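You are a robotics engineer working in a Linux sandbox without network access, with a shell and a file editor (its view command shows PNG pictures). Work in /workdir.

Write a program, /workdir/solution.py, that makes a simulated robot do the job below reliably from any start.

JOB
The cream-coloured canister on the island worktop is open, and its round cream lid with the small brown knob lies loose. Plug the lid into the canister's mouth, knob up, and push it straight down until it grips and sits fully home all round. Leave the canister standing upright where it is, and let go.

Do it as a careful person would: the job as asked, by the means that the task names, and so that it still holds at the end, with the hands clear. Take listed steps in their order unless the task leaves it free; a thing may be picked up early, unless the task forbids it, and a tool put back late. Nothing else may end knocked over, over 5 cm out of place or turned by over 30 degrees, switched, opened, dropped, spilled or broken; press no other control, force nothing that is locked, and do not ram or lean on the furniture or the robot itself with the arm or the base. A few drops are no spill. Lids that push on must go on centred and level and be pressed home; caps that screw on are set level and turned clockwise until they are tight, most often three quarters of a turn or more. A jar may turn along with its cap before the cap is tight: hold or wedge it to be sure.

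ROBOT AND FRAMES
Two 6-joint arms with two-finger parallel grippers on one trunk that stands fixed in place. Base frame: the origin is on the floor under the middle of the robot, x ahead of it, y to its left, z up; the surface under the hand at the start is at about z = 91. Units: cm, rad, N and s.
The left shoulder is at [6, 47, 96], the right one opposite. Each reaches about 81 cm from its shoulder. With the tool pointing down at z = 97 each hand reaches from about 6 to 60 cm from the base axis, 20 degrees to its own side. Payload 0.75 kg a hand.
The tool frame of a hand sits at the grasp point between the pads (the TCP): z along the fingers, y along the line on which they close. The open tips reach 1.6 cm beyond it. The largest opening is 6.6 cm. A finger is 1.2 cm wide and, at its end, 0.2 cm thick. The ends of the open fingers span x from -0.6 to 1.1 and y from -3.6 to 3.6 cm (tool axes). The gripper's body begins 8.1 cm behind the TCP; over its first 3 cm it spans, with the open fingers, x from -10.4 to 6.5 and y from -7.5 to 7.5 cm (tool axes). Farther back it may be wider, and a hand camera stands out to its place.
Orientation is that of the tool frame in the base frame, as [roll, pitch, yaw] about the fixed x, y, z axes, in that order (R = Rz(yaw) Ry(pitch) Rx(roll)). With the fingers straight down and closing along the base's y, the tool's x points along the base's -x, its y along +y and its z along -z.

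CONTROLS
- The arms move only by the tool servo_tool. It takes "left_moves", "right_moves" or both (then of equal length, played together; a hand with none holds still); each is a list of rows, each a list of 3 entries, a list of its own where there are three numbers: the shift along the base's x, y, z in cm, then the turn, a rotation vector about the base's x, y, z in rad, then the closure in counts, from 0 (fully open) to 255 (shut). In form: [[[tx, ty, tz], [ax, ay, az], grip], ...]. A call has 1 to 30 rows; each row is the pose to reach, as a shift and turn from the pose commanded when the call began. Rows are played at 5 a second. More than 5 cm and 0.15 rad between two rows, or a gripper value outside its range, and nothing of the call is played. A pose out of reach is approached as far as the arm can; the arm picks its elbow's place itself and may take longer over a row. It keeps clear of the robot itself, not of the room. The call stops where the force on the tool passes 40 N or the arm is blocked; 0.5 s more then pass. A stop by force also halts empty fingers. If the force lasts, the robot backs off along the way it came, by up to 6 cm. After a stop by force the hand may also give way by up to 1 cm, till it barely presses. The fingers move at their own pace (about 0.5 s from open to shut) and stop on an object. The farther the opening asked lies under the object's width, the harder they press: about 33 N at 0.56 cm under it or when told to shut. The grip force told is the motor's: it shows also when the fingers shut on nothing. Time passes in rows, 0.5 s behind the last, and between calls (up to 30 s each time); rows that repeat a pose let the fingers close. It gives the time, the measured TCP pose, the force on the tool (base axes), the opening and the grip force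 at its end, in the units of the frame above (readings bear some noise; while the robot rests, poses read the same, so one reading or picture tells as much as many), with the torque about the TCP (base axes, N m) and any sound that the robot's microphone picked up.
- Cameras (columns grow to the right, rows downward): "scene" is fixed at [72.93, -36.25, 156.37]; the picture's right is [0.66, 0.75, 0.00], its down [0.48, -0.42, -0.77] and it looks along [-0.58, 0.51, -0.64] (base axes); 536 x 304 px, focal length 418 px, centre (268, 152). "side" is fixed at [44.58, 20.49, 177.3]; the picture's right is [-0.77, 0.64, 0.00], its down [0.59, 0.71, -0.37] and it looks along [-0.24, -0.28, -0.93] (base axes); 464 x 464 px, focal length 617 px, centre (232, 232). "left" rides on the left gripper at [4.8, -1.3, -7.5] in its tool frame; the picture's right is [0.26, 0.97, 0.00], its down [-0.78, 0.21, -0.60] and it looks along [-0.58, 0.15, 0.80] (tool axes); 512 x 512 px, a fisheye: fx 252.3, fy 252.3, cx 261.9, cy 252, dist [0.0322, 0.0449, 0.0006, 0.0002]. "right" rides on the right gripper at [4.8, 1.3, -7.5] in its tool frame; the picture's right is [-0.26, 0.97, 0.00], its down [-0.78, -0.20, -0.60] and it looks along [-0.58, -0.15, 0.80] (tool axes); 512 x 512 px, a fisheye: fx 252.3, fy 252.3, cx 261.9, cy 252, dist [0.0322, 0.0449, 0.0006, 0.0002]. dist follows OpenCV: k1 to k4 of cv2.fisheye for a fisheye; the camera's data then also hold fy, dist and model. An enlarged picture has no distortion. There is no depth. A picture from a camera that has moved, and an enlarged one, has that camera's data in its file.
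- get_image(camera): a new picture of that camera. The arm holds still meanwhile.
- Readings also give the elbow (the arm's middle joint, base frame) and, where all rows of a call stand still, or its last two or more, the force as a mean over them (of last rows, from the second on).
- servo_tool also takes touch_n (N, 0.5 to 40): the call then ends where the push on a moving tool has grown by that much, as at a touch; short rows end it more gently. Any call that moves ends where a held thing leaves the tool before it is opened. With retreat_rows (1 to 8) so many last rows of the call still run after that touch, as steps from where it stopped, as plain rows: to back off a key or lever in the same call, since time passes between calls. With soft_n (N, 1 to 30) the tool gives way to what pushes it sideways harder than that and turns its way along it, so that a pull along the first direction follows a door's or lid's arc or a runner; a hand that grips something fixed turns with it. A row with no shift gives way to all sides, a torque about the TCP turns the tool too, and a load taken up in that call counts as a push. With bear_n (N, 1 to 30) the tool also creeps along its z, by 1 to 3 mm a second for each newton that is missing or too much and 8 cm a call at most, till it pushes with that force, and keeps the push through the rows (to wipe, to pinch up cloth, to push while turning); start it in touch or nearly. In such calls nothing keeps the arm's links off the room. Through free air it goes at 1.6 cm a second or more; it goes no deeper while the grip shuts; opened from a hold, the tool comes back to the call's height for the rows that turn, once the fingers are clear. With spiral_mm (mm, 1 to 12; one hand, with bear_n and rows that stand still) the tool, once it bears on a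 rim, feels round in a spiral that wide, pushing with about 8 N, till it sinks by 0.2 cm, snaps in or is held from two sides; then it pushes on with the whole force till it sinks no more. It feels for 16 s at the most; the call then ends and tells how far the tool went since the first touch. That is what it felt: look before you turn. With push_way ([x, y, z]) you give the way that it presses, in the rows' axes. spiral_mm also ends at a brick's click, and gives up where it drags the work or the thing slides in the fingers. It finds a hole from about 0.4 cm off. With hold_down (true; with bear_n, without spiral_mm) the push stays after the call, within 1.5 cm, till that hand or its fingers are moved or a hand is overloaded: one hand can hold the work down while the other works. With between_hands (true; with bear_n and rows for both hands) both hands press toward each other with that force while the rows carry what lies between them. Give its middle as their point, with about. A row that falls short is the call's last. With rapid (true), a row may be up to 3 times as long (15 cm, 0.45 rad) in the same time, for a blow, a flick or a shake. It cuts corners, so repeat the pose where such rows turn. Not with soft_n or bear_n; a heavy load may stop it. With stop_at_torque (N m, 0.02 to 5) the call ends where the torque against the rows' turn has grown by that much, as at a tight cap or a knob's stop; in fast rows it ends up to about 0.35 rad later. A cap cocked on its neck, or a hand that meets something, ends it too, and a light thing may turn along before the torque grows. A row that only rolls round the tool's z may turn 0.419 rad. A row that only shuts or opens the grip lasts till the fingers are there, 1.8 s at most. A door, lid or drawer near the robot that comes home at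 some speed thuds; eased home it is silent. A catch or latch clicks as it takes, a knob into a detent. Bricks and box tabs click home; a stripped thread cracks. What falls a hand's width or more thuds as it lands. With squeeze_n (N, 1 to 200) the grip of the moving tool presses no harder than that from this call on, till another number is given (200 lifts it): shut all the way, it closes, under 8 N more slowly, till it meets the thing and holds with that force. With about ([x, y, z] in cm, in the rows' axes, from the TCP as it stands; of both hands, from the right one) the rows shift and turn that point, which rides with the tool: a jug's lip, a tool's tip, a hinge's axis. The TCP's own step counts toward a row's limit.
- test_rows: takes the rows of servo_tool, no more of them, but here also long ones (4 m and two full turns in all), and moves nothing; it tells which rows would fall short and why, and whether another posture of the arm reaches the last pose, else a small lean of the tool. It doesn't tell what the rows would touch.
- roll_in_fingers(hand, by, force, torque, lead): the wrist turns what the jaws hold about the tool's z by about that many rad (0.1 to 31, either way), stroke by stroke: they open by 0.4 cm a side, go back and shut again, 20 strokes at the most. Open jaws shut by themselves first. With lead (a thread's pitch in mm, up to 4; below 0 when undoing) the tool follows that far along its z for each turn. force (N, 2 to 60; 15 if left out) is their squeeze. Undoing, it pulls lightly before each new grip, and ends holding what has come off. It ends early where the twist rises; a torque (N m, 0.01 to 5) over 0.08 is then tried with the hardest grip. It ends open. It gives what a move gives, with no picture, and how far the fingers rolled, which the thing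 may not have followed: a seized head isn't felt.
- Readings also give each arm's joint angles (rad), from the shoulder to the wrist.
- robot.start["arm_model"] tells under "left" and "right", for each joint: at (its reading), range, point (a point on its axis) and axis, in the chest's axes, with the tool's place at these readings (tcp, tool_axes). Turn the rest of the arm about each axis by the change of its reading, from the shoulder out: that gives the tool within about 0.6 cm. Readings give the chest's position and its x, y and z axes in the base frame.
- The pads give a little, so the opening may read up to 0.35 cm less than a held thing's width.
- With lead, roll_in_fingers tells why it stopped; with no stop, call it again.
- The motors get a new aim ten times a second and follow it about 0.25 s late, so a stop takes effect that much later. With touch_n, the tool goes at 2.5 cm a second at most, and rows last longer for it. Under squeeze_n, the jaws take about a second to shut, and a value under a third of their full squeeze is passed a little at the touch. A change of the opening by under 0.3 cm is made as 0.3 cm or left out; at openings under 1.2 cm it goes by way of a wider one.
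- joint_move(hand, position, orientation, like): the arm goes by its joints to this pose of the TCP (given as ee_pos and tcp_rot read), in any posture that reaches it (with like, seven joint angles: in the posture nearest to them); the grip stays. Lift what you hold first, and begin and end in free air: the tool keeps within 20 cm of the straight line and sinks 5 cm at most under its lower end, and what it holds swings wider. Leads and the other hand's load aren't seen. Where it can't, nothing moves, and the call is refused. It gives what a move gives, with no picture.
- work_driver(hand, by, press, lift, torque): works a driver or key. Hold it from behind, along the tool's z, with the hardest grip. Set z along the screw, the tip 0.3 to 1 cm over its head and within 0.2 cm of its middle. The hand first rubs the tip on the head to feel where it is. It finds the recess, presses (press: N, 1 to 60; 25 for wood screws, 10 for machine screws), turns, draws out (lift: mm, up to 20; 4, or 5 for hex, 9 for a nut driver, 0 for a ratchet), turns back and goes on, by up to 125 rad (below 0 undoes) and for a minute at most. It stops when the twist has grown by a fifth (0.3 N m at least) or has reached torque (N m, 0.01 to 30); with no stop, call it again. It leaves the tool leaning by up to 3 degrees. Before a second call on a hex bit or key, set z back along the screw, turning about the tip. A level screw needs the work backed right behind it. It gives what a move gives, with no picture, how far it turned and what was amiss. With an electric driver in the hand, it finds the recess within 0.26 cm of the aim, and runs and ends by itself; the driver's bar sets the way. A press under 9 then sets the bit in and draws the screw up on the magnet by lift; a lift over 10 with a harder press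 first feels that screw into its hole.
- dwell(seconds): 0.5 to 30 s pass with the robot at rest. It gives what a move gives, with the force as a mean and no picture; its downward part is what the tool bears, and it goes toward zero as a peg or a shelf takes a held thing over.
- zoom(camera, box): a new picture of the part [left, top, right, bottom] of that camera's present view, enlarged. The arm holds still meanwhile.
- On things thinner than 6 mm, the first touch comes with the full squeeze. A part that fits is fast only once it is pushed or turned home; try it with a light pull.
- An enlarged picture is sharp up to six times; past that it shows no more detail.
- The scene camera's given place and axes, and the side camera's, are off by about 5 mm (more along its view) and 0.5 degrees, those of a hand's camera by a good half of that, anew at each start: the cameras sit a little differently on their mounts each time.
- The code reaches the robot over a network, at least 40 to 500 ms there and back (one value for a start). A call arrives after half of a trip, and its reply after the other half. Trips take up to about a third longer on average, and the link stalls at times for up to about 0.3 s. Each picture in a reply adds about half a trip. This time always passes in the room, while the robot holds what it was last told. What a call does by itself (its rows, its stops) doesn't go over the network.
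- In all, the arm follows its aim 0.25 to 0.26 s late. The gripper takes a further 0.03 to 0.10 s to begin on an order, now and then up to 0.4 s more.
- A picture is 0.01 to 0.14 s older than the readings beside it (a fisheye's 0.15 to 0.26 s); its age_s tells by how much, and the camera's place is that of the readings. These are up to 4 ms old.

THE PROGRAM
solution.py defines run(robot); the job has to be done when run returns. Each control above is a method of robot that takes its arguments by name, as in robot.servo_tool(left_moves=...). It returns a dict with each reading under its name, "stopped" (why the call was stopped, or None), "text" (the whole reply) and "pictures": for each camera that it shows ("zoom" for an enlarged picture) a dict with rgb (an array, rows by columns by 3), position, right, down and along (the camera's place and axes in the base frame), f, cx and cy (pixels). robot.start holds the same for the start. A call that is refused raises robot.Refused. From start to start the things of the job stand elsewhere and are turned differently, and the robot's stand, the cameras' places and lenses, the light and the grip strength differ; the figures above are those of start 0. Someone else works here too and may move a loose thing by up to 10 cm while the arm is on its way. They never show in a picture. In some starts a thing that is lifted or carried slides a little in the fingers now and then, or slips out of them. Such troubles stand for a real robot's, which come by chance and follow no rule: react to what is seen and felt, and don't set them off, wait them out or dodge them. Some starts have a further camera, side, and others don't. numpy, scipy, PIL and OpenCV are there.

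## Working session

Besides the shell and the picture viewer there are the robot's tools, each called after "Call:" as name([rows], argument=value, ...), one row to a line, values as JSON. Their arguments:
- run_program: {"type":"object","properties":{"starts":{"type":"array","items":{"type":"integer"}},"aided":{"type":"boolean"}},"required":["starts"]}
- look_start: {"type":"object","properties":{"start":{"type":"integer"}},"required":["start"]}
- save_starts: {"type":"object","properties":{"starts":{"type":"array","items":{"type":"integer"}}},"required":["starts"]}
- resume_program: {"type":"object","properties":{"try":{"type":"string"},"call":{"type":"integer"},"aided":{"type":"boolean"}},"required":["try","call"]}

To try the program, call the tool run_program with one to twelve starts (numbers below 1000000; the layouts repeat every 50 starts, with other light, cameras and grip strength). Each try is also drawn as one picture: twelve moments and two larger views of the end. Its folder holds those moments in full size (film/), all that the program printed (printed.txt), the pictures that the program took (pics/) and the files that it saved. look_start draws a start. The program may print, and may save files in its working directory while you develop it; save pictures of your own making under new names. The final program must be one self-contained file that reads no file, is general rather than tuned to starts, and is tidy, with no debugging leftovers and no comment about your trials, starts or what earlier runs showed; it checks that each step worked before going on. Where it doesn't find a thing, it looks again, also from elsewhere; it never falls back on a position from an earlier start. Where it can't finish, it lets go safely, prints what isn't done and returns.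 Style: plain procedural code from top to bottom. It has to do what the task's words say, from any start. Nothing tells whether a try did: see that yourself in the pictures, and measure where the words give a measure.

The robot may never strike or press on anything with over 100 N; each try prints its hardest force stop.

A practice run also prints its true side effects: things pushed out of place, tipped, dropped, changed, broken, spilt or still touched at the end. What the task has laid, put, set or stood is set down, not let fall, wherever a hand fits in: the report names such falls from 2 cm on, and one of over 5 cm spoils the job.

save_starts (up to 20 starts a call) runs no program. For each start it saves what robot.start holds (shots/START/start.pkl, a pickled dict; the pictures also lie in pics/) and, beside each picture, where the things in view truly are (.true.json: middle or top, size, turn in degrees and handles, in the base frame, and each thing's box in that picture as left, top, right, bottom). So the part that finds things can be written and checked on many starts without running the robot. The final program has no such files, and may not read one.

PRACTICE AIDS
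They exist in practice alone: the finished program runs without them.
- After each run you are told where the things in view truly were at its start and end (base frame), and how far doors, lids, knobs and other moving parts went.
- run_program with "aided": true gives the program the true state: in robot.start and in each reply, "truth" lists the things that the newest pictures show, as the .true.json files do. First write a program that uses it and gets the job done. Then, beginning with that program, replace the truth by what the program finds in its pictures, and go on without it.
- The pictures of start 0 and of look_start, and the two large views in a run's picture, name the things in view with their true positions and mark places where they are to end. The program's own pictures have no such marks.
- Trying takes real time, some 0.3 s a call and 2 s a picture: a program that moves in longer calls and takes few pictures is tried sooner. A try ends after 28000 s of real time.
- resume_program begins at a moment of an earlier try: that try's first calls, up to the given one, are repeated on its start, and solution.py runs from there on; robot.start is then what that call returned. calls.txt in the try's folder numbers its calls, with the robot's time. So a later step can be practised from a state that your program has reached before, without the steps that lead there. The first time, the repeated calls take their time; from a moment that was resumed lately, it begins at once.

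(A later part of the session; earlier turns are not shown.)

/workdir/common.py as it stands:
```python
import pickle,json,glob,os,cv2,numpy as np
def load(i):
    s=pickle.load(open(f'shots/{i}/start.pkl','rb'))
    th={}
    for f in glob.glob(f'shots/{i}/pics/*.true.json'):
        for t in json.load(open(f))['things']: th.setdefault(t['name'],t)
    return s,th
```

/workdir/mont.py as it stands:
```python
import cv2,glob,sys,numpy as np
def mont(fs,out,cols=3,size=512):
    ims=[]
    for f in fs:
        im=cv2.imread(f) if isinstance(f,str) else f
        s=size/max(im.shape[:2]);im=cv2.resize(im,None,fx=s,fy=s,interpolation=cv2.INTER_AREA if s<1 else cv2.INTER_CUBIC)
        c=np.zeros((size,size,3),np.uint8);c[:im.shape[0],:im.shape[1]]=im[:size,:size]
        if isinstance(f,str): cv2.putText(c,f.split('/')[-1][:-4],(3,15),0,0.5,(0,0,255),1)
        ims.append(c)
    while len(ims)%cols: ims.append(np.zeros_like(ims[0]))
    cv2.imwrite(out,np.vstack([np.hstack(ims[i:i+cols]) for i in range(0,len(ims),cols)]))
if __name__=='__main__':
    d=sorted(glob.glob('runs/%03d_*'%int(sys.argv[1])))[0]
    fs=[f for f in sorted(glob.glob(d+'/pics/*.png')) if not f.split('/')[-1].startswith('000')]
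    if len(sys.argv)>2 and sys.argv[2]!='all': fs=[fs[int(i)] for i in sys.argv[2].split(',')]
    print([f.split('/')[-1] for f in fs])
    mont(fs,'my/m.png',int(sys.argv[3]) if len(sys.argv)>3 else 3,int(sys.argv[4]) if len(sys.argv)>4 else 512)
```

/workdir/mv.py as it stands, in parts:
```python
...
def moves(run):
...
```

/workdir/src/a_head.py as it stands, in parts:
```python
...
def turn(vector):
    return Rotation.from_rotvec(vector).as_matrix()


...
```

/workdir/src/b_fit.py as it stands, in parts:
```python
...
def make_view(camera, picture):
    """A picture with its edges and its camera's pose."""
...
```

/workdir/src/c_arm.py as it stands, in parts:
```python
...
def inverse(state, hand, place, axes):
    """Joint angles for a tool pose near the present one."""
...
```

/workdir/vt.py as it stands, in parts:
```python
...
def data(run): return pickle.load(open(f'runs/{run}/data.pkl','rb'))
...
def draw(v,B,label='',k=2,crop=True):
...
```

```bash
cd /workdir && cat src/b_fit.py src/b_find.py
```

```text
# ---------------------------------------------------------------- pictures

def make_view(camera, picture):
    """A picture with its edges and its camera's pose."""
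    image = cv2.GaussianBlur(picture["rgb"].astype(np.float32), (0, 0), 0.7)
    detail = cv2.GaussianBlur(image, (0, 0), 0.8) - cv2.GaussianBlur(image, (0, 0), 2.5)
    detail = detail @ np.float32([0.3, 0.3, 0.4])
    slope = np.dstack(np.gradient(detail)[::-1])
    size = np.linalg.norm(slope, axis=2, keepdims=True)
    grain = max(float(np.percentile(size[(image.min(axis=2) < 250) & (image.max(axis=2) > 60)], 30)), 0.06)
    axes = np.column_stack([picture["right"], picture["down"], picture["along"]])
    view = placed(picture["position"], axes, HAND_CAMERA_SLOP if camera in OTHER else FIXED_CAMERA_SLOP)
    view.update(camera=camera, lens=picture, image=image, grain=grain, slope=slope)
    return view


def placed(place, axes, slop):
    """A pose to be fitted, with the pose first believed and how far that may be off."""
    place = np.array(place, dtype=float)
    return {"place": place, "axes": axes, "believed": (place, axes), "slop": np.array(slop, dtype=float)}


def project(view, points):
    lens = view["lens"]
    x, y, z = np.moveaxis((points - view["place"]) @ view["axes"], -1, 0)
    if "dist" in lens:
        radius = np.hypot(x, y) + 1e-9
        angle = np.arctan2(radius, z)
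        scale = angle * np.polyval(np.r_[lens["dist"][::-1], 1.0], angle ** 2) / radius
    else:
        scale = 1.0 / np.maximum(z, 1e-3)
    return np.stack([lens["cx"] + lens["f"] * x * scale, lens["cy"] + lens.get("fy", lens["f"]) * y * scale], -1)


def in_picture(view, pixels, margin):
    height, width = view["image"].shape[:2]
    inside = (pixels >= margin).all(-1) & (pixels <= np.array([width, height]) - 1 - margin).all(-1)
    if "dist" in view["lens"]:
        inside &= np.linalg.norm(pixels - [view["lens"]["cx"], view["lens"]["cy"]], axis=-1) < 1.15 * view["lens"]["f"]
    return inside


def sample(image, pixels):
    grid = pixels.reshape(len(pixels), -1, 2).astype(np.float32)
    values = cv2.remap(image, grid, None, cv2.INTER_LINEAR, borderMode=cv2.BORDER_REPLICATE)
    return values.reshape(pixels.shape[:-1] + image.shape[2:])


def circle(count):
    angles = np.arange(count) * 2 * np.pi / count
    return np.column_stack([np.cos(angles), np.sin(angles), np.zeros(count)])


# ---------------------------------------------------------------- outlines of the things

def flattened(view, body, points):
    """The points as a distortion-free camera that looks straight at the body would see them."""
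    ahead = unit(body["place"] - view["place"])
    right = unit(np.cross(view["axes"][:, 1], ahead))
    local = (points - view["place"]) @ np.column_stack([right, np.cross(ahead, right), ahead])
    return (1000.0 * local[:, :2] / np.maximum(local[:, 2:], 0.5)).astype(np.float32)


def silhouette(view, body, profile, count):
    """Evenly spaced points round the outline of a convex, turned shape."""
    shape = profile[:, :1, None] * circle(120) + profile[:, 1:, None] * UP
    points = body["place"] + shape.reshape(-1, 3) @ body["axes"].T
    flat = flattened(view, body, points)
    loop = cv2.convexHull(flat, returnPoints=False)[:, 0]
    loop = np.r_[loop, loop[0]]
    length = np.r_[0.0, np.cumsum(np.linalg.norm(np.diff(flat[loop], axis=0), axis=1))]
    steps = np.linspace(0.0, length[-1], count, endpoint=False)
    return np.column_stack([np.interp(steps, length, coordinate) for coordinate in points[loop].T])


def covered(view, body, loop, points, margin):
    """Which of the points lie within the loop, or closer to it than the margin, in this view."""
    margin = margin * 1000.0 / np.linalg.norm(body["place"] - view["place"])
    polygon = flattened(view, body, loop)
    return np.array([cv2.pointPolygonTest(polygon, point, True) > -margin
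                     for point in flattened(view, body, points).tolist()])


def contours(view, bodies):
    """Name, body, points, pixels and outward normals of each outline that the view should show."""
    loops = []
    if "lid" in bodies:
        lid = bodies["lid"]
        knob, cap = silhouette(view, lid, KNOB_PROFILE, 30), silhouette(view, lid, LID_PROFILE, 110)
        head = silhouette(view, lid, np.r_[KNOB_PROFILE, LID_PROFILE[-1:]], 30)
        loops.append(("knob", "lid", knob, (knob - lid["place"]) @ lid["axes"][:, 2] > KNOB_PROFILE[1, 1] - 0.01))
        loops.append(("lid", "lid", cap, ~covered(view, lid, head, cap, 0.1)))
    if "can" in bodies:
        can = bodies["can"]
        mouth = silhouette(view, can, np.array([[MOUTH_RADIUS, 0.0]]), 100)
        wall = silhouette(view, can, np.array([[CAN_RADIUS, 0.0], [CAN_RADIUS, TABLE_Z - RIM_Z]]), 90)
        depth = (can["place"] - wall) @ can["axes"][:, 2]
        for name, loop, shown in (("mouth", mouth, np.full(100, True)), ("wall", wall, depth > 0.5)):
            if "lid" in bodies:
                shown = shown & ~covered(view, lid, cap, loop, 0.12)
            loops.append((name, "can", loop, shown))
    if "hand" in bodies:
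        for side in (-1, 1):
            corners = bodies["hand"]["place"] + (FINGER_CORNERS * [1, side, 1]) @ bodies["hand"]["axes"].T
            steps = np.arange(-0.5, 47) / 16 % 3
            loop = np.column_stack([np.interp(steps, np.arange(4), coordinate) for coordinate in corners.T])
            loops.append(("fingers", "hand", loop, np.abs(steps % 1 - 0.5) < 0.38))
    found = []
    for name, body, loop, shown in loops:
        pixels = project(view, loop)
        tangents = unit(np.roll(pixels, -1, axis=0) - np.roll(pixels, 1, axis=0))
        normals = tangents[:, ::-1] * [1, -1]
        normals = normals * np.sign(np.sum(normals * (pixels - pixels.mean(axis=0))))
        shown = shown & in_picture(view, pixels, 4)
        if shown.sum() >= 4:
            found.append((name, body, loop[shown], pixels[shown], normals[shown]))
    return found


# ---------------------------------------------------------------- fitting the outlines to the pictures

def best_shift(view, pixels, normals, reach, dark_inside):
    """The shift, in pixels, that lays an outline best on the picture's edges."""
    floor = 3.0 if dark_inside else 5.0 * view["grain"]
    slope = view["slope"] / np.hypot(np.linalg.norm(view["slope"], axis=2, keepdims=True), floor)
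    slope = np.pad(slope, [(reach, reach), (reach, reach), (0, 0)])
    votes = np.zeros((2 * reach + 1, 2 * reach + 1))
    for (column, row), normal in zip(np.rint(pixels).astype(int), normals):
        window = slope[row:row + 2 * reach + 1, column:column + 2 * reach + 1]
        across, along = window @ normal, window @ (normal[::-1] * [1, -1])
        votes += (np.maximum(across, 0.0) if dark_inside else across) ** 4 - 0.5 * along ** 4
    rows, columns = np.mgrid[-reach:reach + 1, -reach:reach + 1]
    votes = cv2.GaussianBlur(votes, (0, 0), 2.0) * (1.0 - 0.15 * (rows ** 2 + columns ** 2) / reach ** 2)
    best = np.unravel_index(votes.argmax(), votes.shape)
    return np.array([columns[best], rows[best]])


def nearest_edges(view, name, pixels, normals, spread):
    """How far along each normal the likeliest edge lies, and how clear it is, from 0 to 1."""
    reach = int(2.5 * spread) + 5
    offsets = np.arange(-reach, reach + 1.0)
    tangents = normals[:, ::-1] * [1, -1]
    grid = (pixels[:, None, None] + offsets[:, None, None] * normals[:, None, None]
            + np.linspace(-2, 2, 4)[:, None] * tangents[:, None, None])
    colours = sample(view["image"], grid).mean(axis=2)
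    slopes = np.gradient(colours, axis=1)
    size = np.linalg.norm(slopes, axis=2)
    before, here, after = size[:, 2:-4], size[:, 3:-3], size[:, 4:-2]
    sharp = np.minimum(here, np.linalg.norm(slopes[:, 3:-3] - 0.5 * (slopes[:, :-6] + slopes[:, 6:]), axis=2))
    clear = (here >= before) & (here > after)
    inner, outer = colours[:, :-6], colours[:, 6:]
    floor = 14.0 * view["grain"]
    if name in ("mouth", "fingers"):
        floor = 10.0
        clear &= slopes[:, 3:-3].sum(axis=2) > 0
    elif name == "knob":
        clear &= brownness(inner) > brownness(outer) + 0.02
    else:
        clear &= inner.sum(axis=2) > 0.5 * np.median(colours[:, :reach].sum(axis=2))
    clarity = clear * sharp ** 2 / (sharp ** 2 + floor ** 2)
    places = offsets[3:-3] + np.clip(0.5 * (before - after) / (before - 2 * here + after - 1e-6), -0.5, 0.5)
    best = (clarity * np.exp(-0.5 * (places / spread) ** 2)).argmax(axis=1)
    return places[np.arange(len(best)), best], clarity[np.arange(len(best)), best]


def brownness(colours):
    return (colours[..., 0] - colours[..., 2]) / (colours.sum(axis=-1) + 15.0)


def adjust(views, bodies, sightings):
    """Moves cameras and bodies toward the edges seen; gives the covariance of all their poses."""
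    poses = list(bodies.values()) + views
    slop = np.concatenate([pose["slop"] for pose in poses]) + 1e-5
    drift = np.concatenate([np.r_[pose["place"] - pose["believed"][0], turn_between(pose["believed"][1], pose["axes"])]
                            for pose in poses])
    matrix, vector = np.diag(slop ** -2.0), -drift / slop ** 2
    for index, body, points, normals, offsets, weights in sightings:
        view = views[index]
        rates = np.column_stack([np.sum((project(view, points + step) - project(view, points - step)) * normals, axis=1)
                                 for step in 0.01 * np.eye(3)]) / 0.02
        rows = np.zeros((len(points), len(poses), 6))
        rows[:, list(bodies).index(body)] = np.c_[rates, np.cross(points - bodies[body]["place"], rates)]
        rows[:, len(bodies) + index] = -np.c_[rates, np.cross(points - view["place"], rates)]
        rows = rows.reshape(len(points), -1)
        matrix += rows.T @ (rows * weights[:, None])
        vector += rows.T @ (offsets * weights)
    covariance = np.linalg.inv(matrix)
    for pose, step in zip(poses, (covariance @ vector).reshape(-1, 6)):
        pose["place"], pose["axes"] = pose["place"] + step[:3], turn(step[3:]) @ pose["axes"]
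    return covariance


def search(views, bodies, body, distance):
    """Brings a body onto its image where that lies up to this distance from where it is believed."""
    sightings = []
    for index, view in enumerate(views):
        parts = [part for part in contours(view, bodies) if part[1] == body and part[0] != "wall"]
        if parts:
            points, pixels, normals = (np.concatenate([part[k] for part in parts]) for k in (2, 3, 4))
            scale = view["lens"]["f"] / np.linalg.norm(bodies[body]["place"] - view["place"])
            shift = best_shift(view, pixels, normals, int(distance * scale) + 2, body != "lid")
            sightings.append((index, body, points, normals, normals @ shift, np.full(len(points), 0.005)))
    adjust(views, bodies, sightings)


def fit(views, bodies, spreads=SPREADS):
    """Fits all poses to the edges. Gives their covariance and, by view, the share of each outline seen."""
    for spread in spreads:
        sightings, seen = [], [dict.fromkeys(("knob", "lid", "mouth", "wall", "fingers"), 0.0) for _ in views]
        for index, view in enumerate(views):
            for name, body, points, pixels, normals in contours(view, bodies):
                offsets, clarity = nearest_edges(view, name, pixels, normals, spread)
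                weights = clarity / (1.0 + (offsets / spread) ** 2) ** 2
                weights = weights * min(1.0, 2.0 * weights.mean()) ** 2
                seen[index][name] = np.sum(clarity * (np.abs(offsets) < 1.2)) / max(len(points), 15)
                sightings.append((index, body, points, normals, offsets, weights / spread ** 2))
        covariance = adjust(views, bodies, sightings)
    return covariance, seen


def fit_lid(views, others, knob, axes, slop, distance):
    """The lid near this pose, with the other bodies; tries more starting poses till the outline fits."""
    ray = unit(knob - views[0]["place"])
    starts = [(0.0, np.zeros(3), 0.0)] * (distance == 0.0) + [(0.0, np.zeros(3), max(distance, 1.5))]
    starts += [(depth, np.zeros(3), max(distance, 1.5)) for depth in (-1.5, 1.5)]
    starts += [(0.0, 2.0 * slop[3] * lean, max(distance, 1.5)) for lean in circle(6) if slop[3] > 0.03]
    best = -1.0, None
    for depth, lean, reach in starts:
        cameras = [dict(view) for view in views]
        bodies = {name: dict(body) for name, body in others.items()}
        bodies["lid"] = placed(knob, axes, slop)
        bodies["lid"].update(place=knob + depth * ray, axes=turn(lean) @ axes)
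        if reach:
            search(cameras, bodies, "lid", reach)
        covariance, seen = fit(cameras, bodies, SPREADS if reach else SPREADS[3:])
        shares = sorted(0.8 * share["lid"] + 0.2 * share["knob"] for share in seen)
        quality = np.mean(shares[-2:]) if len(others) else shares[-1]
        if quality > best[0]:
            best = quality, (bodies, covariance, seen)
        if quality > 0.62:
            break
    return best[1]


# ---------------------------------------------------------------- finding the things on maps seen from above

def map_of(view, height):
    """The colours that the view shows on a level plane, and where it shows that plane at all."""
    pixels = project(view, np.dstack([MAP, np.full(MAP.shape[:2], height)]))
    return sample(view["image"], pixels), in_picture(view, pixels, 0)


def ring(values, radius, count=24):
    """For each cell of a map, the values on a circle round it."""
    steps = np.rint(radius * circle(count)[:, :2] / CELL).astype(int)
    return np.stack([np.roll(values, -step, axis=(0, 1)) for step in steps])


def peaks(score, least, height):
    rows, columns = np.nonzero((score == ndimage.maximum_filter(score, int(6.0 / CELL))) & (score > least))
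    return [(score[cell], np.r_[MAP[cell], height]) for cell in zip(rows, columns)]


def mouth_guesses(view):
    """Dark discs of the mouth's size at the height of the rim, each with a score."""
    colours, shown = map_of(view, RIM_Z)
    light = np.where(shown, np.log(colours.mean(axis=2) + 12.0), np.nan)
    contrast = np.nan_to_num(np.clip(ring(light, MOUTH_RADIUS + 0.7) - ring(light, MOUTH_RADIUS - 0.7), -0.8, 0.8))
    return peaks(ndimage.gaussian_filter(contrast.mean(axis=0), 0.8), 0.25, RIM_Z)


def knob_guesses(view, height):
    """Brown spots of the knob's size on a lighter, plain ground, each with a score."""
    colours, shown = map_of(view, height)
    brown, light = brownness(colours), colours.mean(axis=2)
    around = np.concatenate([ring(brown, radius, 12) for radius in (2.0, 3.0, 4.0)])
    ground = np.median(around, axis=0)
    core = ring(brown, 0.45, 6).min(axis=0) - ground
    score = np.minimum(core, 0.32 - core).clip(0.0, 0.12) - 2.0 * np.abs(around - ground).mean(axis=0)
    return peaks(score * shown * (np.median(ring(light, 3.0, 12), axis=0) > 1.1 * light), 0.03, height)


def bare_worktop(view, things):
    """Which cells of the map the view shows as the plain, light surface that the things stand on."""
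    colours, shown = map_of(view, TABLE_Z)
    light = np.log(cv2.GaussianBlur(colours, (0, 0), 1.0) + 12.0)
    plain = shown & (np.hypot(*np.gradient(light, axis=(0, 1))).max(axis=2) < 0.018)
    plain &= colours.mean(axis=2) > 0.55 * np.percentile(colours[shown], 85)
    patches, count = ndimage.label(ndimage.distance_transform_edt(plain) * CELL > 2.5)
    beside = np.any([np.linalg.norm(MAP - thing[:2], axis=2) < 12.0 for thing in things], axis=0)
    votes = np.bincount(patches[beside & (patches > 0)], minlength=count + 1)
    if votes.max() * CELL ** 2 < 10.0:
        return np.zeros_like(plain)
    return ndimage.distance_transform_edt(patches != votes.argmax()) * CELL < 2.5


def free_spots(views, knob, can):
    """Places for the knob at which the lid would lie on bare worktop, no nearer its edge than the things are."""
    from_lid, from_can = np.linalg.norm(MAP - knob[:2], axis=2), np.linalg.norm(MAP - can[:2], axis=2)
    bare = np.any([bare_worktop(view, (knob, can)) for view in views], axis=0)
    bare = ndimage.binary_closing(bare | (from_lid < LID_RADIUS + 3.0) | (from_can < CAN_RADIUS + 3.0), iterations=4)
    roomy = ndimage.distance_transform_edt(bare) * CELL > LID_RADIUS + 1.5
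    roomy &= (from_can > 13.0) & (from_lid < 30.0) & (MAP[:, :, 0] > min(knob[0], can[0]) - 4.0)
    return [np.r_[spot, TABLE_Z + KNOB_HEIGHT] for spot in MAP[::6, ::6][roomy[::6, ::6]]]
```

```bash
cd /workdir && cat vt.py mv.py && cut -c1-170 runs/013_start18/log.txt | head -90
```

```text
import glob,pickle,time
for _f in ('a_head','b_fit','b_find'): exec(open(f'/workdir/src/{_f}.py').read())
from mont import mont
from common import load
def data(run): return pickle.load(open(f'runs/{run}/data.pkl','rb'))
FIX=[.5,.5,.5,.01,.01,.01];HANDS=[1,1,1,.06,.06,.06]
_mv=make_view
def mv(p,slop):
    v=_mv("x",p);v["slop"]=np.array(slop,float);return v
COL=dict(knob=(255,0,0),lid=(0,0,255),mouth=(0,255,0),wall=(0,200,255),fingers=(255,0,255))
def draw(v,B,label='',k=2,crop=True):
    im=cv2.resize(v['lens']['rgb'][:,:,::-1],None,fx=k,fy=k,interpolation=cv2.INTER_CUBIC);al=[]
    for name,b,P,u,n in contours(v,B):
        o,c=nearest_edges(v,name,u,n,1.0);al.append(u)
        for q,oo,cc in zip(u,o,c):
            cv2.circle(im,tuple((((q+.5)*k-.5)*16).round().astype(int)),28 if (cc>.4 and abs(oo)<1.2) else 8,COL[name],-1,cv2.LINE_AA,4)
    if crop and al:
        al=np.concatenate(al)*k;lo=np.maximum(al.min(0)-30,0).astype(int);hi=(al.max(0)+30).astype(int);im=im[lo[1]:hi[1],lo[0]:hi[0]].copy()
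    cv2.putText(im,label,(3,22),0,0.7,(0,0,255),2)
    return im
def tknob(d): return np.array(d['truth']['lid']['handles'][0])-[0,0,.05]
def tcan(d): return np.r_[d['truth']['canister']['centre'][:2],RIM_Z]
from vt import *
exec(open('src/c_arm.py').read())
def moves(run):
    D=data(run);out=[]
    for m in D['mov']:
        h=m['hand'];r={}
        for k in('before','after'):
            st={'model':D['model'],'chest':np.array(D['chest']),'reading':{h+'_'+a:b for a,b in m[k].items()}}
            p,R=tool_pose(st,h);q=inverse(st,h,p,R);J=forward(st,h,q)[2].copy();J[:3]/=100
            r[k]=dict(q=q,qr=np.array(m[k]['joint angles'])[JOINTS],p=p,R=R,J=J,tau=-J.T@np.r_[m[k]['ft_force'],m[k]['wrist_torque']],st=st)
        b=r['before'];order=inverse(b['st'],h,b['p']+m['shift'],turn(m['turn'])@b['R'])-b['q']
        out.append(dict(m,order=order,moved=r['after']['q']-b['q'],t0=b['tau'],t1=r['after']['tau'],b=b,a=r['after']))
    return out
if __name__=='__main__':
    import matplotlib;matplotlib.use('Agg');import matplotlib.pyplot as plt
1 rise left [27.14, 10.45, 115.19] F [-7.2, 14.1, -12.8] w 6.6  | L[55.0, 7.0, 93.2]/0 C[47.4, -9.3]/0
1 rise right [25.61, -13.56, 115.15] F [-0.4, 0.5, 0.9] w 6.6  | L[55.0, 7.0, 93.2]/0 C[47.4, -9.3]/0
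2 spot_lid ['scene', 'side'] [54.5  6.8 94.8] 94/86/0/0 93/97/0/0 | L[55.0, 7.0, 93.2]/0 C[47.4, -9.3]/0
6  fit_can [ 46.4  -9.2 104.5] [ 47.41  -9.2  104.5 ] [('scene', 1), ('side', 1)] | L[55.0, 7.0, 93.2]/0 C[47.4, -9.3]/0
6 PLAN left 40 [45.5  9.4 95.7] 295 | L[55.0, 7.0, 93.2]/0 C[47.4, -9.3]/0
6 rise right [25.62, -13.57, 115.14] F [0.5, 0.7, 0.9] w 6.6  | L[55.0, 7.0, 93.2]/0 C[47.4, -9.3]/0
12 rise left [27.12, 10.42, 115.28] F [-3.3, 4.6, -4.4] w 6.6  | L[55.0, 7.0, 93.2]/0 C[47.4, -9.3]/0
16  fit_can [ 46.4  -9.2 104.5] [ 47.43  -9.19 104.5 ] [('scene', 1), ('side', 1)] | L[55.0, 7.0, 93.2]/0 C[47.4, -9.3]/0
20 approach left [51.62, 9.41, 101.18] F [4.9, -6.1, 5.5] w 6.6  | L[55.0, 7.0, 93.2]/0 C[47.4, -9.3]/0
21  sight [ 2.86 -2.92 -4.21] 87/87/0/0 fing 0.98 | L[55.0, 7.0, 93.2]/0 C[47.4, -9.3]/0
26  sight [ 1.35 -1.12 -3.2 ] 88/87/0/0 fing 0.98 | L[55.0, 7.0, 93.2]/0 C[47.4, -9.3]/0
31  sight [ 0.33 -0.18 -0.83] 98/79/0/0 fing 0.98 | L[55.0, 7.0, 93.2]/0 C[47.4, -9.3]/0
35  sight [-0.26  0.16  0.07] 95/76/0/0 fing 0.98 | L[55.0, 7.0, 93.2]/0 C[47.4, -9.3]/0
39  sight [ 0.11 -0.01  0.65] 94/67/0/0 fing 0.98 | L[55.0, 7.0, 93.2]/0 C[47.4, -9.3]/0
42  sight [-0.16  0.07 -0.14] 99/72/0/0 fing 0.98 | L[55.0, 7.0, 93.2]/0 C[47.4, -9.3]/0
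46  sight [ 0.19 -0.1   0.09] 99/72/0/0 fing 0.98 | L[55.0, 7.0, 93.2]/0 C[47.4, -9.3]/0
50  sight [-0.1  -0.01 -0.38] 95/81/0/0 fing 0.98 | L[55.0, 7.0, 93.2]/0 C[47.4, -9.3]/0
53  sight [-0.    0.03 -0.27] 95/79/0/0 fing 0.98 | L[55.0, 7.0, 93.2]/0 C[47.4, -9.3]/0
55 set_grip left [54.17, 6.56, 96.88] F [-2.3, 1.8, 2.6] w 1.99  | L[54.9, 6.8, 93.2]/0 C[47.4, -9.3]/0
70 set_grip left [45.55, 9.42, 96.2] F [-8.3, 9.5, 0.4] w 2.88  | L[46.4, 9.7, 93.2]/0 C[47.4, -9.3]/0
74 set_grip left [45.75, 9.6, 96.55] F [8.5, -6.9, -3.7] w 6.59  | L[46.4, 9.7, 93.2]/0 C[47.4, -9.3]/0
76 let_go left [42.68, 12.17, 104.2] F [11.8, -11.2, 1.6] w 6.59  | L[46.4, 9.7, 93.2]/0 C[47.4, -9.3]/0
76 lay_down left [42.68, 12.17, 104.2] F [11.8, -11.2, 1.6] w 6.59  | L[46.4, 9.7, 93.2]/0 C[47.4, -9.3]/0
77 rise left [42.62, 12.14, 112.07] F [-1.3, 0.0, -8.4] w 6.59  | L[46.4, 9.7, 93.2]/0 C[47.4, -9.3]/0
81 rise left [32.21, 42.1, 119.17] F [9.5, -2.8, 9.4] w 6.59  | L[46.4, 9.7, 93.2]/0 C[47.4, -9.3]/0
81 rise right [32.14, -42.17, 117.57] F [0.7, 0.3, 0.1] w 6.6  | L[46.4, 9.7, 93.2]/0 C[47.4, -9.3]/0
82 spot_lid ['scene', 'side'] [46.   9.4 94.8] 88/87/0/0 93/96/0/0 | L[46.4, 9.7, 93.2]/0 C[47.4, -9.3]/0
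85  fit_can [ 46.4  -9.2 104.5] [ 47.4  -9.2 104.5] [('scene', 1), ('side', 1)] | L[46.4, 9.7, 93.2]/0 C[47.4, -9.3]/0
85 PLAN right 64 None 223 | L[46.4, 9.7, 93.2]/0 C[47.4, -9.3]/0
85 rise left [32.15, 42.13, 119.09] F [7.9, -2.2, 5.8] w 6.59  | L[46.4, 9.7, 93.2]/0 C[47.4, -9.3]/0
85 rise right [32.13, -42.17, 117.57] F [0.3, 0.7, 0.4] w 6.6  | L[46.4, 9.7, 93.2]/0 C[47.4, -9.3]/0
93  fit_can [ 46.4  -9.2 104.5] [ 47.41  -9.2  104.5 ] [('scene', 1), ('side', 1)] | L[46.4, 9.7, 93.2]/0 C[47.4, -9.3]/0
96 approach right [40.64, 7.04, 100.61] F [1.1, 3.8, 5.4] w 6.6  | L[46.4, 9.7, 93.2]/0 C[47.4, -9.3]/0
98  sight [ 6.9   0.2  -5.99] 99/82/0/0 fing 0.98 | L[46.4, 9.7, 93.2]/0 C[47.4, -9.3]/0
98 PLAN right 64 None 223 | L[46.4, 9.7, 93.2]/0 C[47.4, -9.3]/0
98 rise left [32.07, 42.17, 119.06] F [5.1, -1.2, 3.4] w 6.59  | L[46.4, 9.7, 93.2]/0 C[47.4, -9.3]/0
103 rise right [40.66, 7.09, 112.83] F [1.2, 6.3, -5.5] w 6.6  | L[46.4, 9.7, 93.2]/0 C[47.4, -9.3]/0
104  fit_can [ 46.4  -9.2 104.5] [ 47.41  -9.2  104.5 ] [('scene', 1), ('side', 1)] | L[46.4, 9.7, 93.2]/0 C[47.4, -9.3]/0
107 approach right [42.71, 4.39, 102.19] F [1.6, 3.0, 6.3] w 6.6  | L[46.4, 9.7, 93.2]/0 C[47.4, -9.3]/0
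108  sight [ 4.69  2.69 -7.85] 99/92/0/0 fing 0.98 | L[46.4, 9.7, 93.2]/0 C[47.4, -9.3]/0
113 SETBACK the hand's camera does not show the lid ['fetch', 'grasp', 'g', 'sight_lid'] | L[46.4, 9.7, 93.2]/0 C[47.4, -9.3]/0
117 rise left [31.97, 42.2, 119.12] F [2.8, -0.1, 0.9] w 6.59  | L[46.4, 9.7, 93.2]/0 C[47.4, -9.3]/0
120 rise right [44.06, 4.99, 112.23] F [3.9, 6.0, -4.9] w 6.6  | L[46.4, 9.7, 93.2]/0 C[47.4, -9.3]/0
122 spot_lid ['scene', 'side'] [46.   9.4 94.8] 88/87/0/0 93/96/0/0 | L[46.4, 9.7, 93.2]/0 C[47.4, -9.3]/0
125  fit_can [ 46.4  -9.2 104.5] [ 47.4  -9.2 104.5] [('scene', 1), ('side', 1)] | L[46.4, 9.7, 93.2]/0 C[47.4, -9.3]/0
125 PLAN right 64 None 222 | L[46.4, 9.7, 93.2]/0 C[47.4, -9.3]/0
125 rise left [31.95, 42.23, 119.15] F [3.8, -0.3, 0.9] w 6.59  | L[46.4, 9.7, 93.2]/0 C[47.4, -9.3]/0
125 rise right [44.02, 4.99, 112.44] F [4.3, 7.9, -4.2] w 6.6  | L[46.4, 9.7, 93.2]/0 C[47.4, -9.3]/0
129  fit_can [ 46.4  -9.2 104.5] [ 47.41  -9.2  104.5 ] [('scene', 1), ('side', 1)] | L[46.4, 9.7, 93.2]/0 C[47.4, -9.3]/0
133 approach right [40.17, 6.27, 102.41] F [2.7, 3.4, 3.8] w 6.6  | L[46.4, 9.7, 93.2]/0 C[47.4, -9.3]/0
134 SETBACK the hand's camera does not show the lid ['fetch', 'g', 'sight_lid'] | L[46.4, 9.7, 93.2]/0 C[47.4, -9.3]/0
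137 rise left [31.92, 42.24, 119.18] F [1.4, -0.7, 0.1] w 6.59  | L[46.4, 9.7, 93.2]/0 C[47.4, -9.3]/0
141 rise right [40.23, 6.27, 112.91] F [-0.8, -1.8, -7.9] w 6.6  | L[46.4, 9.7, 93.2]/0 C[47.4, -9.3]/0
142 spot_lid ['scene', 'side'] [46.   9.5 94.8] 88/87/0/0 93/96/0/0 | L[46.4, 9.7, 93.2]/0 C[47.4, -9.3]/0
145  fit_can [ 46.4  -9.2 104.5] [ 47.41  -9.2  104.5 ] [('scene', 1), ('side', 1)] | L[46.4, 9.7, 93.2]/0 C[47.4, -9.3]/0
145 PLAN right 64 None 223 | L[46.4, 9.7, 93.2]/0 C[47.4, -9.3]/0
145 rise left [31.9, 42.24, 119.22] F [1.9, -0.2, 1.8] w 6.59  | L[46.4, 9.7, 93.2]/0 C[47.4, -9.3]/0
145 rise right [40.25, 6.25, 113.18] F [0.5, 3.0, -5.4] w 6.6  | L[46.4, 9.7, 93.2]/0 C[47.4, -9.3]/0
150  fit_can [ 46.4  -9.2 104.5] [ 47.41  -9.2  104.5 ] [('scene', 1), ('side', 1)] | L[46.4, 9.7, 93.2]/0 C[47.4, -9.3]/0
153 approach right [40.72, 6.79, 100.33] F [1.2, 3.4, 5.8] w 6.6  | L[46.4, 9.7, 93.2]/0 C[47.4, -9.3]/0
154  sight [ 6.81  0.44 -5.8 ] 99/66/0/0 fing 0.98 | L[46.4, 9.7, 93.2]/0 C[47.4, -9.3]/0
154 PLAN right 64 None 223 | L[46.4, 9.7, 93.2]/0 C[47.4, -9.3]/0
154 rise left [31.88, 42.24, 119.24] F [1.1, 0.3, -0.1] w 6.59  | L[46.4, 9.7, 93.2]/0 C[47.4, -9.3]/0
160 rise right [40.92, 6.61, 113.36] F [4.9, 15.1, 0.5] w 6.6  | L[46.4, 9.7, 93.2]/0 C[47.4, -9.3]/0
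161  fit_can [ 46.4  -9.2 104.5] [ 47.4  -9.2 104.5] [('scene', 1), ('side', 1)] | L[46.4, 9.7, 93.2]/0 C[47.4, -9.3]/0
164 approach right [42.65, 4.44, 101.9] F [1.0, 3.5, 5.0] w 6.6  | L[46.4, 9.7, 93.2]/0 C[47.4, -9.3]/0
165  sight [ 4.77  2.67 -7.5 ] 99/63/0/0 fing 0.98 | L[46.4, 9.7, 93.2]/0 C[47.4, -9.3]/0
171  sight [ 2.55  1.47 -1.93] 22/64/0/0 fing 0.98 | L[46.4, 9.7, 93.2]/0 C[47.4, -9.3]/0
174  sight [ 0.92  0.43 -0.59] 56/61/0/0 fing 0.98 | L[46.4, 9.7, 93.2]/0 C[47.4, -9.3]/0
178  sight [-0.09  0.08  0.22] 74/62/0/0 fing 0.98 | L[46.4, 9.7, 93.2]/0 C[47.4, -9.3]/0
182  sight [-0.16 -0.08  0.04] 59/62/0/0 fing 0.98 | L[46.4, 9.7, 93.2]/0 C[47.4, -9.3]/0
184 set_grip right [47.69, 7.8, 94.68] F [4.5, 7.3, -1.3] w 1.97  | L[46.4, 9.7, 93.2]/0 C[47.4, -9.3]/0
186 SETBACK a move was stopped: stopped in row 5 (right hand): the held thing left the tool; the commanded pose is now the measured one ['g', 'rise', 'travel', 'play_rows
188 rise left [31.84, 42.26, 119.25] F [1.3, 0.2, 0.3] w 6.59  | L[46.5, 8.7, 93.2]/0 C[47.4, -9.3]/0
189 set_grip right [46.21, 5.81, 104.24] F [0.9, -1.9, -0.4] w 6.58  | L[46.5, 8.7, 93.2]/0 C[47.4, -9.3]/0
192 rise right [44.72, 3.85, 112.28] F [9.0, 15.4, 1.3] w 6.58  | L[46.5, 8.7, 93.2]/0 C[47.4, -9.3]/0
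194 spot_lid ['scene', 'side'] [46.1  8.5 94.8] 90/88/0/0 93/96/0/0 | L[46.5, 8.7, 93.2]/0 C[47.4, -9.3]/0
196  fit_can [ 46.4  -9.2 104.5] [ 47.4   -9.19 104.5 ] [('scene', 1), ('side', 1)] | L[46.5, 8.7, 93.2]/0 C[47.4, -9.3]/0
196 PLAN right 64 None 214 | L[46.5, 8.7, 93.2]/0 C[47.4, -9.3]/0
196 rise left [31.83, 42.26, 119.26] F [0.7, -1.3, 0.0] w 6.59  | L[46.5, 8.7, 93.2]/0 C[47.4, -9.3]/0
196 rise right [44.67, 3.81, 112.39] F [7.2, 13.1, -0.1] w 6.58  | L[46.5, 8.7, 93.2]/0 C[47.4, -9.3]/0
201  fit_can [ 46.4  -9.2 104.5] [ 47.4   -9.19 104.5 ] [('scene', 1), ('side', 1)] | L[46.5, 8.7, 93.2]/0 C[47.4, -9.3]/0
205 approach right [40.31, 5.21, 102.13] F [0.1, 3.1, 5.2] w 6.58  | L[46.5, 8.7, 93.2]/0 C[47.4, -9.3]/0
206  sight [ 7.3   0.87 -7.66] 99/61/0/0 fing 0.98 | L[46.5, 8.7, 93.2]/0 C[47.4, -9.3]/0
206 PLAN left 40 [45.5  9.4 95.7] 214 | L[46.5, 8.7, 93.2]/0 C[47.4, -9.3]/0
211 rise right [40.44, 5.23, 112.9] F [-0.6, 3.4, -5.3] w 6.58  | L[46.5, 8.7, 93.2]/0 C[47.4, -9.3]/0
215 rise left [31.83, 42.27, 119.27] F [1.3, 0.5, 1.4] w 6.59  | L[46.5, 8.7, 93.2]/0 C[47.4, -9.3]/0
219  fit_can [ 46.4  -9.2 104.5] [ 47.4   -9.19 104.5 ] [('scene', 1), ('side', 1)] | L[46.5, 8.7, 93.2]/0 C[47.4, -9.3]/0
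222 approach left [45.34, 9.07, 102.45] F [1.6, -1.3, 7.0] w 6.59  | L[46.5, 8.7, 93.2]/0 C[47.4, -9.3]/0
223  sight [ 0.56 -1.04 -5.86] 91/50/0/0 fing 0.98 | L[46.5, 8.7, 93.2]/0 C[47.4, -9.3]/0
```

```bash
cd /workdir && cat > t10.py <<'E'
from vt import *
import sys
D=data(sys.argv[1]);ts=[float(x) for x in sys.argv[2:]]
ims=[]
for t in ts:
    rs=[r for r in D['rec'] if r['kind']=='lid' and abs(r['t']-t)<0.8]
    if not rs: print('none',t);continue
    r=rs[0]
    for pv in r['views']:
        lens=dict(pv['lens'],rgb=cv2.imdecode(pv['lens']['rgb'],1))
        v=make_view(pv['camera'],lens);v.update({k:pv[k] for k in('place','axes','believed','slop')})
        print(t,r['t'],len(rs),pv['camera'],r['args'][0].round(1),r['out'][0]['lid']['place'].round(1),{k:round(x,2) for k,x in r['out'][2][0].items()})
        ims.append(draw(v,r['out'][0],f"{t:.0f} {pv['camera']}",k=1,crop=False))
cv2.imwrite('my/m.png',np.vstack([np.hstack(ims[i:i+3]+[np.zeros_like(ims[0])]*(3-len(ims[i:i+3]))) for i in range(0,len(ims),3)]))
E
python3 t10.py 013_start18 108 113 134 171 178 182
```

```text
108.0 108.3 1 right [48.1  7.4 94.8] [48.   7.3 93.4] {'knob': np.float32(1.0), 'lid': np.float32(0.92), 'mouth': 0.0, 'wall': 0.0, 'fingers': 0.0}
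113.0 113.4 2 right [48.   7.3 93.4] [48.2  7.8 93.8] {'knob': np.float32(0.06), 'lid': np.float32(0.67), 'mouth': 0.0, 'wall': 0.0, 'fingers': 0.0}
134.0 134.1 2 right [46.   9.4 94.8] [45.  10.5 98. ] {'knob': np.float32(0.62), 'lid': np.float32(0.17), 'mouth': 0.0, 'wall': 0.0, 'fingers': 0.0}
171.0 170.6 1 right [48.   7.3 93.5] [48.2  7.8 93.6] {'knob': np.float32(0.22), 'lid': np.float32(0.64), 'mouth': 0.0, 'wall': 0.0, 'fingers': 0.0}
178.0 178.0 1 right [48.3  7.9 93.7] [48.3  8.  93.7] {'knob': np.float32(0.74), 'lid': np.float32(0.63), 'mouth': 0.0, 'wall': 0.0, 'fingers': 0.0}
182.0 181.8 1 right [48.3  8.  93.7] [48.2  7.9 93.8] {'knob': np.float32(0.59), 'lid': np.float32(0.63), 'mouth': 0.0, 'wall': 0.0, 'fingers': 0.0}
```

View /workdir/my/m.png

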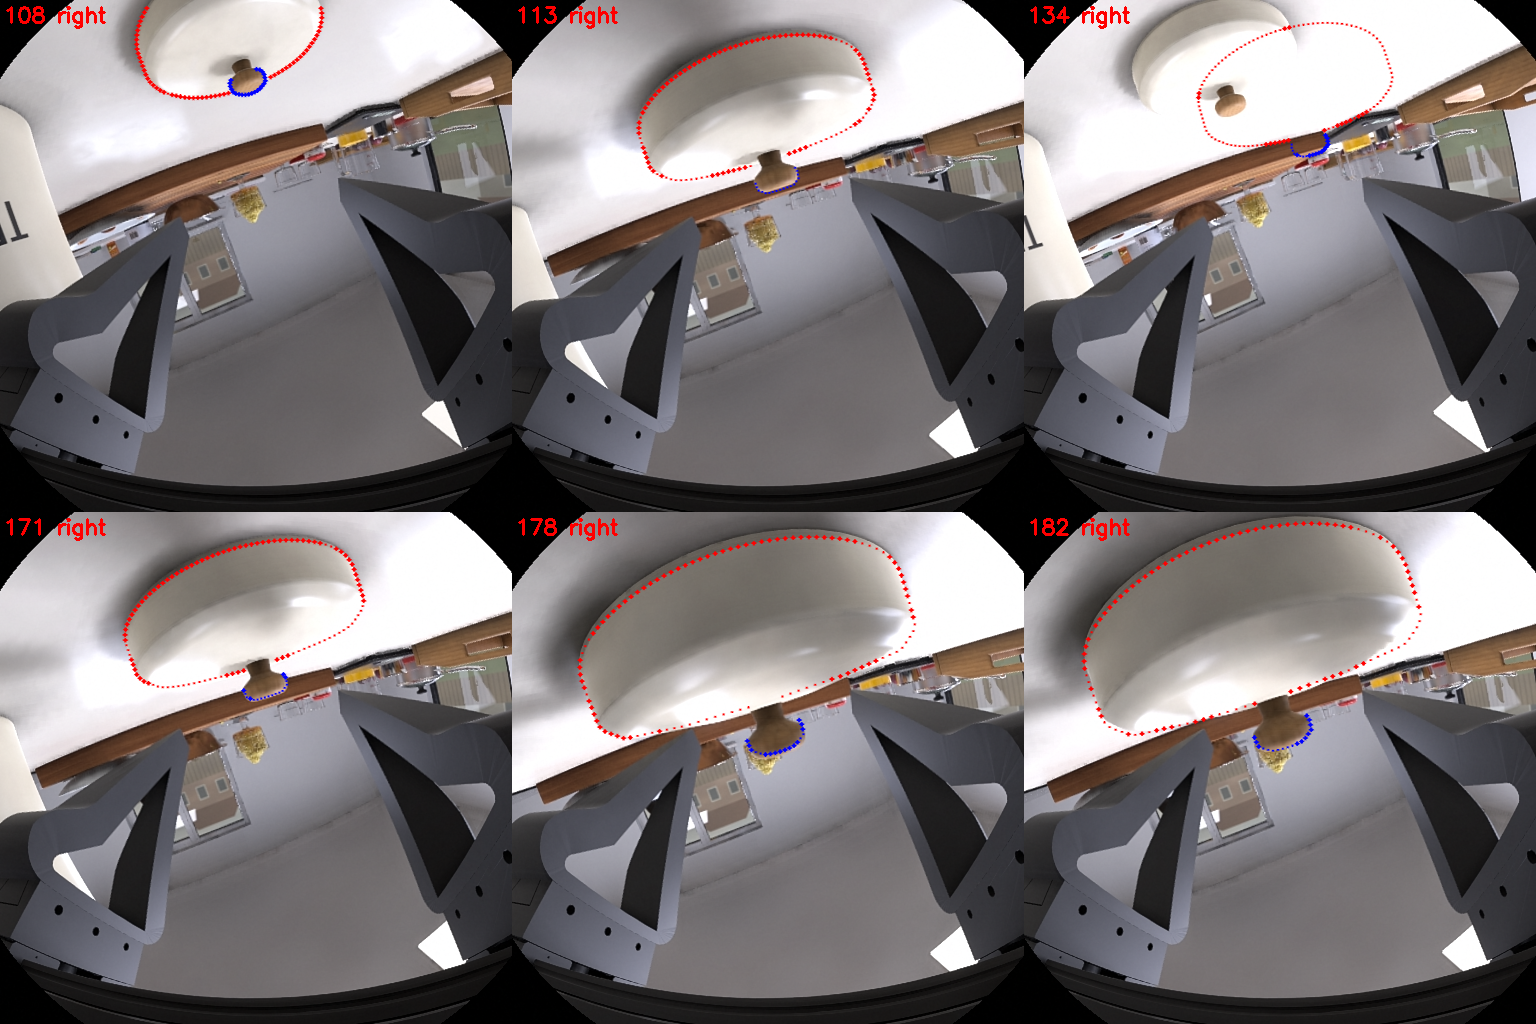

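```bash
cd /workdir && cat > t11.py <<'E'
from mv import *
import sys
np.set_printoptions(linewidth=200,suppress=True)
M=moves(sys.argv[1]);hand=sys.argv[2];t0,t1=float(sys.argv[3]),float(sys.argv[4])
aim=None
for m in M:
    if m['hand']!=hand: continue
    if aim is None: aim=(m['b']['p'],m['b']['R'])
    q0=inverse(m['b']['st'],hand,*aim)
    aim=(aim[0]+m['shift'],turn(m['turn'])@aim[1])
    q1=inverse(m['a']['st'],hand,*aim)
    f=lambda v:' '.join('%4d'%round(1000*x) for x in v)
    if t0<=m['t']<=t1: print('%4.0f %-6s lag0 %s | ord %s | mov %s | lag1 %s | F %s'%(m['t'],m['by'][:6],f(q0-m['b']['q']),f(q1-q0),f(m['moved']),f(q1-m['a']['q']),np.round(m['after']['ft_force']).astype(int)))
E
python3 t11.py 013_start18 left 0 76
```

```text
  16 travel lag0    0    0    0    0    0    0 | ord -356   56  180    3 -944 -1047 | mov -360   51  177   21 -927 -1060 | lag1    4    5    3  -18  -17   13 | F [ 2 -2  8]
  20 travel lag0    4    5    3  -18  -17   13 | ord    4   -2  367  -24 -373   23 | mov   -4    8  370    3 -376   -7 | lag1   12   -4    0  -45  -14   43 | F [ 5 -6  6]
  23 nudge  lag0   11   -3   -7  -40   -8   39 | ord   12   82  -97  -20   -5   23 | mov   11   68  -79  -22   -9   24 | lag1   12   11  -25  -38   -3   38 | F [-15  13  -2]
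  24 nudge  lag0   12   11  -25  -38   -3   38 | ord    0   12   -9    6    8    0 | mov    2   11  -10    0    3    4 | lag1   10   13  -24  -32    2   34 | F [-14  13  -3]
  25 nudge  lag0   10   13  -24  -32    2   34 | ord   -5    0   15    3    2   -7 | mov   -1    2    0    5    2   -5 | lag1    6   10   -9  -34    2   32 | F [-1 -1  4]
  28 nudge  lag0    6    9   -9  -33    0   30 | ord    4   59  -31   -9  -42    2 | mov   -2   49   -7   -2  -44   -9 | lag1   12   18  -33  -40    2   41 | F [-12  10  -1]
  29 nudge  lag0   12   18  -33  -40    2   41 | ord    3    8  -13   -2    7   11 | mov    3   14  -18   -1    7    5 | lag1   13   13  -27  -41    3   47 | F [-16  15  -4]
  30 nudge  lag0   13   13  -27  -41    3   47 | ord    0  -24   17    0    0    7 | mov    3    2   -3   -7    4   20 | lag1   11  -14   -6  -34   -1   34 | F [ 8 -6  1]
  33 nudge  lag0   10  -13   -8  -34    0   33 | ord   -6   35  -13    6  -24  -14 | mov    0   13   -5    2   -8   -4 | lag1    5    9  -16  -29  -16   23 | F [-15  13  -1]
  34 nudge  lag0    5    9  -16  -29  -16   23 | ord   -3   11    9    4  -12  -11 | mov   -5    9    1   12  -23  -24 | lag1    7   12   -9  -37   -5   37 | F [ 2 -2  7]
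  37 nudge  lag0    7   10   -8  -38   -7   38 | ord    5  -25   12   -8    7   14 | mov    1    0    8   -7    7   10 | lag1   12  -16   -3  -39   -7   41 | F [11 -9  2]
  38 nudge  lag0   12  -16   -3  -39   -7   41 | ord    2  -12    2    0    0    0 | mov    0   -2    7    4   -3    2 | lag1   13  -26   -8  -43   -4   39 | F [ 18 -14   1]
  40 nudge  lag0   13  -25   -9  -41   -4   39 | ord   -5   -6  -19   -3    4    0 | mov    1   -1  -10   -7    6    2 | lag1    7  -31  -19  -37   -5   36 | F [-2  1 -9]
  41 nudge  lag0    7  -31  -19  -37   -5   36 | ord   -3   -7   10    6   -7    1 | mov   -1   -3    0    4  -11   -3 | lag1    6  -34   -9  -36   -1   40 | F [ 18 -17   1]
  44 nudge  lag0    7  -32  -11  -40    1   43 | ord    5    0    0   -8   11    6 | mov    0    0    0   -6    4    5 | lag1   11  -33  -11  -42    8   44 | F [ 18 -14  -2]
  44 nudge  lag0   11  -33  -11  -42    8   44 | ord    2    0    0    0    7   -1 | mov    3   -1    3   -6   16    5 | lag1   11  -32  -13  -36    0   38 | F [ 4 -2 -6]
  47 nudge  lag0   11  -30  -15  -36    2   41 | ord   -5   21  -14    6   -9    1 | mov   -1    1  -15    9    3    3 | lag1    7  -10  -13  -39   -9   39 | F [-10   7  -4]
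  48 nudge  lag0    7  -10  -13  -39   -9   39 | ord   -2   10   15   -5  -10   -7 | mov   -2   -1    3    1   -9   -4 | lag1    7    1   -1  -45  -10   37 | F [-1  0  3]
  51 nudge  lag0    6    0   -5  -41  -10   34 | ord    4    6    5    0    0    0 | mov   -1    2   12    2   -9   -9 | lag1   12    4  -11  -42   -1   43 | F [2 0 4]
  52 nudge  lag0   12    4  -11  -42   -1   43 | ord    3    4  -18    0   10    5 | mov    1   -1  -10    1   11    3 | lag1   13    9  -20  -43   -2   45 | F [-16  15  -2]
  55 set_gr lag0   13    9  -20  -44    0   47 | ord    0    0    0    0    0    0 | mov    1    2   -4   -1    5    5 | lag1   12    8  -16  -44   -5   42 | F [-2  2  3]
  57 nudge  lag0   12    8  -16  -44   -5   42 | ord    0  -35  -63    3   75   -5 | mov    3   -2  -55  -11   69   10 | lag1    9  -26  -23  -30    1   27 | F [-2  3 -9]
  58 nudge  lag0    9  -26  -23  -30    1   27 | ord   -6  -15   -6   11    5  -11 | mov   -3   -3   -6   16    4  -21 | lag1    5  -38  -23  -34    1   37 | F [ 0 -1 -9]
  60 travel lag0    5  -38  -23  -34    1   37 | ord   60 -303  450  -10 -153   11 | mov   51 -309  429    4 -146    2 | lag1   15  -31   -2  -48   -5   45 | F [ 15 -12   1]
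  62 nudge  lag0   15  -31   -2  -48   -5   45 | ord    9   41   57  -10  -57    4 | mov   13    0   62  -15  -59    6 | lag1   11   10   -7  -43   -4   44 | F [0 0 4]
  63 nudge  lag0   11   10   -7  -43   -4   44 | ord   -7   27  -19   11    7   -9 | mov   -2   24   -3   14    4  -12 | lag1    6   14  -24  -46   -1   46 | F [-12  11  -3]
  64 nudge  lag0    6   14  -24  -46   -1   46 | ord   -3    4  -10   -6    0    0 | mov   -4    6  -12   -9    6    4 | lag1    8   12  -21  -43   -7   42 | F [-10   9   0]
  65 nudge  lag0    8   12  -21  -43   -7   42 | ord    5    4   24    4  -22    2 | mov    3    5    5   -4  -17    9 | lag1    9   10   -1  -35  -12   36 | F [2 0 6]
  66 nudge  lag0    9   10   -1  -35  -12   36 | ord   -4    0   15    9  -13   -8 | mov   -4    2   10   34   -7  -35 | lag1   10    9    3  -60  -18   62 | F [ 1 -3  6]
  67 nudge  lag0   10    9    3  -60  -18   62 | ord    5    7   11  -28  -18   30 | mov    1    3   15  -26  -26   25 | lag1   14   13   -1  -63  -11   67 | F [ 3 -1  8]
  68 nudge  lag0   14   13   -1  -63  -11   67 | ord    2    7    5   -1   -9    1 | mov    1   -1    7   -5  -16    4 | lag1   15   22   -3  -59   -4   63 | F [2 0 9]
  69 nudge  lag0   15   22   -3  -59   -4   63 | ord    1    8  -14    9   10   -2 | mov    0    1   -2    1    3   -2 | lag1   16   29  -15  -52    3   64 | F [-10  10   3]
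  70 set_gr lag0   16   29  -15  -52    3   64 | ord    0    0    0    0    0    0 | mov    1   11   -1    5    4    2 | lag1   15   18  -15  -57   -1   62 | F [-8 10  0]
  72 nudge  lag0   15   18  -15  -57   -1   62 | ord    0  -29  -18    2   24   -2 | mov    2    0  -15   12   27  -11 | lag1   13  -11  -17  -67   -4   71 | F [-4  4 -6]
  72 nudge  lag0   13  -11  -17  -67   -4   71 | ord   -5  -14   12  -14   -7   13 | mov   -2   -1   -1  -14   -1   14 | lag1   11  -25   -5  -67   -9   70 | F [ 14 -13   0]
  74 set_gr lag0   11  -25   -5  -67   -9   70 | ord    0    0    0    0    0    0 | mov    0    0    0  -21    0   22 | lag1   11  -24   -5  -46   -9   48 | F [ 8 -7 -4]
  76 travel lag0   11  -24   -5  -46   -9   48 | ord    3 -202   28   12  174  -14 | mov    5 -202   20    6  170   -6 | lag1   10  -25    3  -40   -5   40 | F [ 12 -11   2]
```

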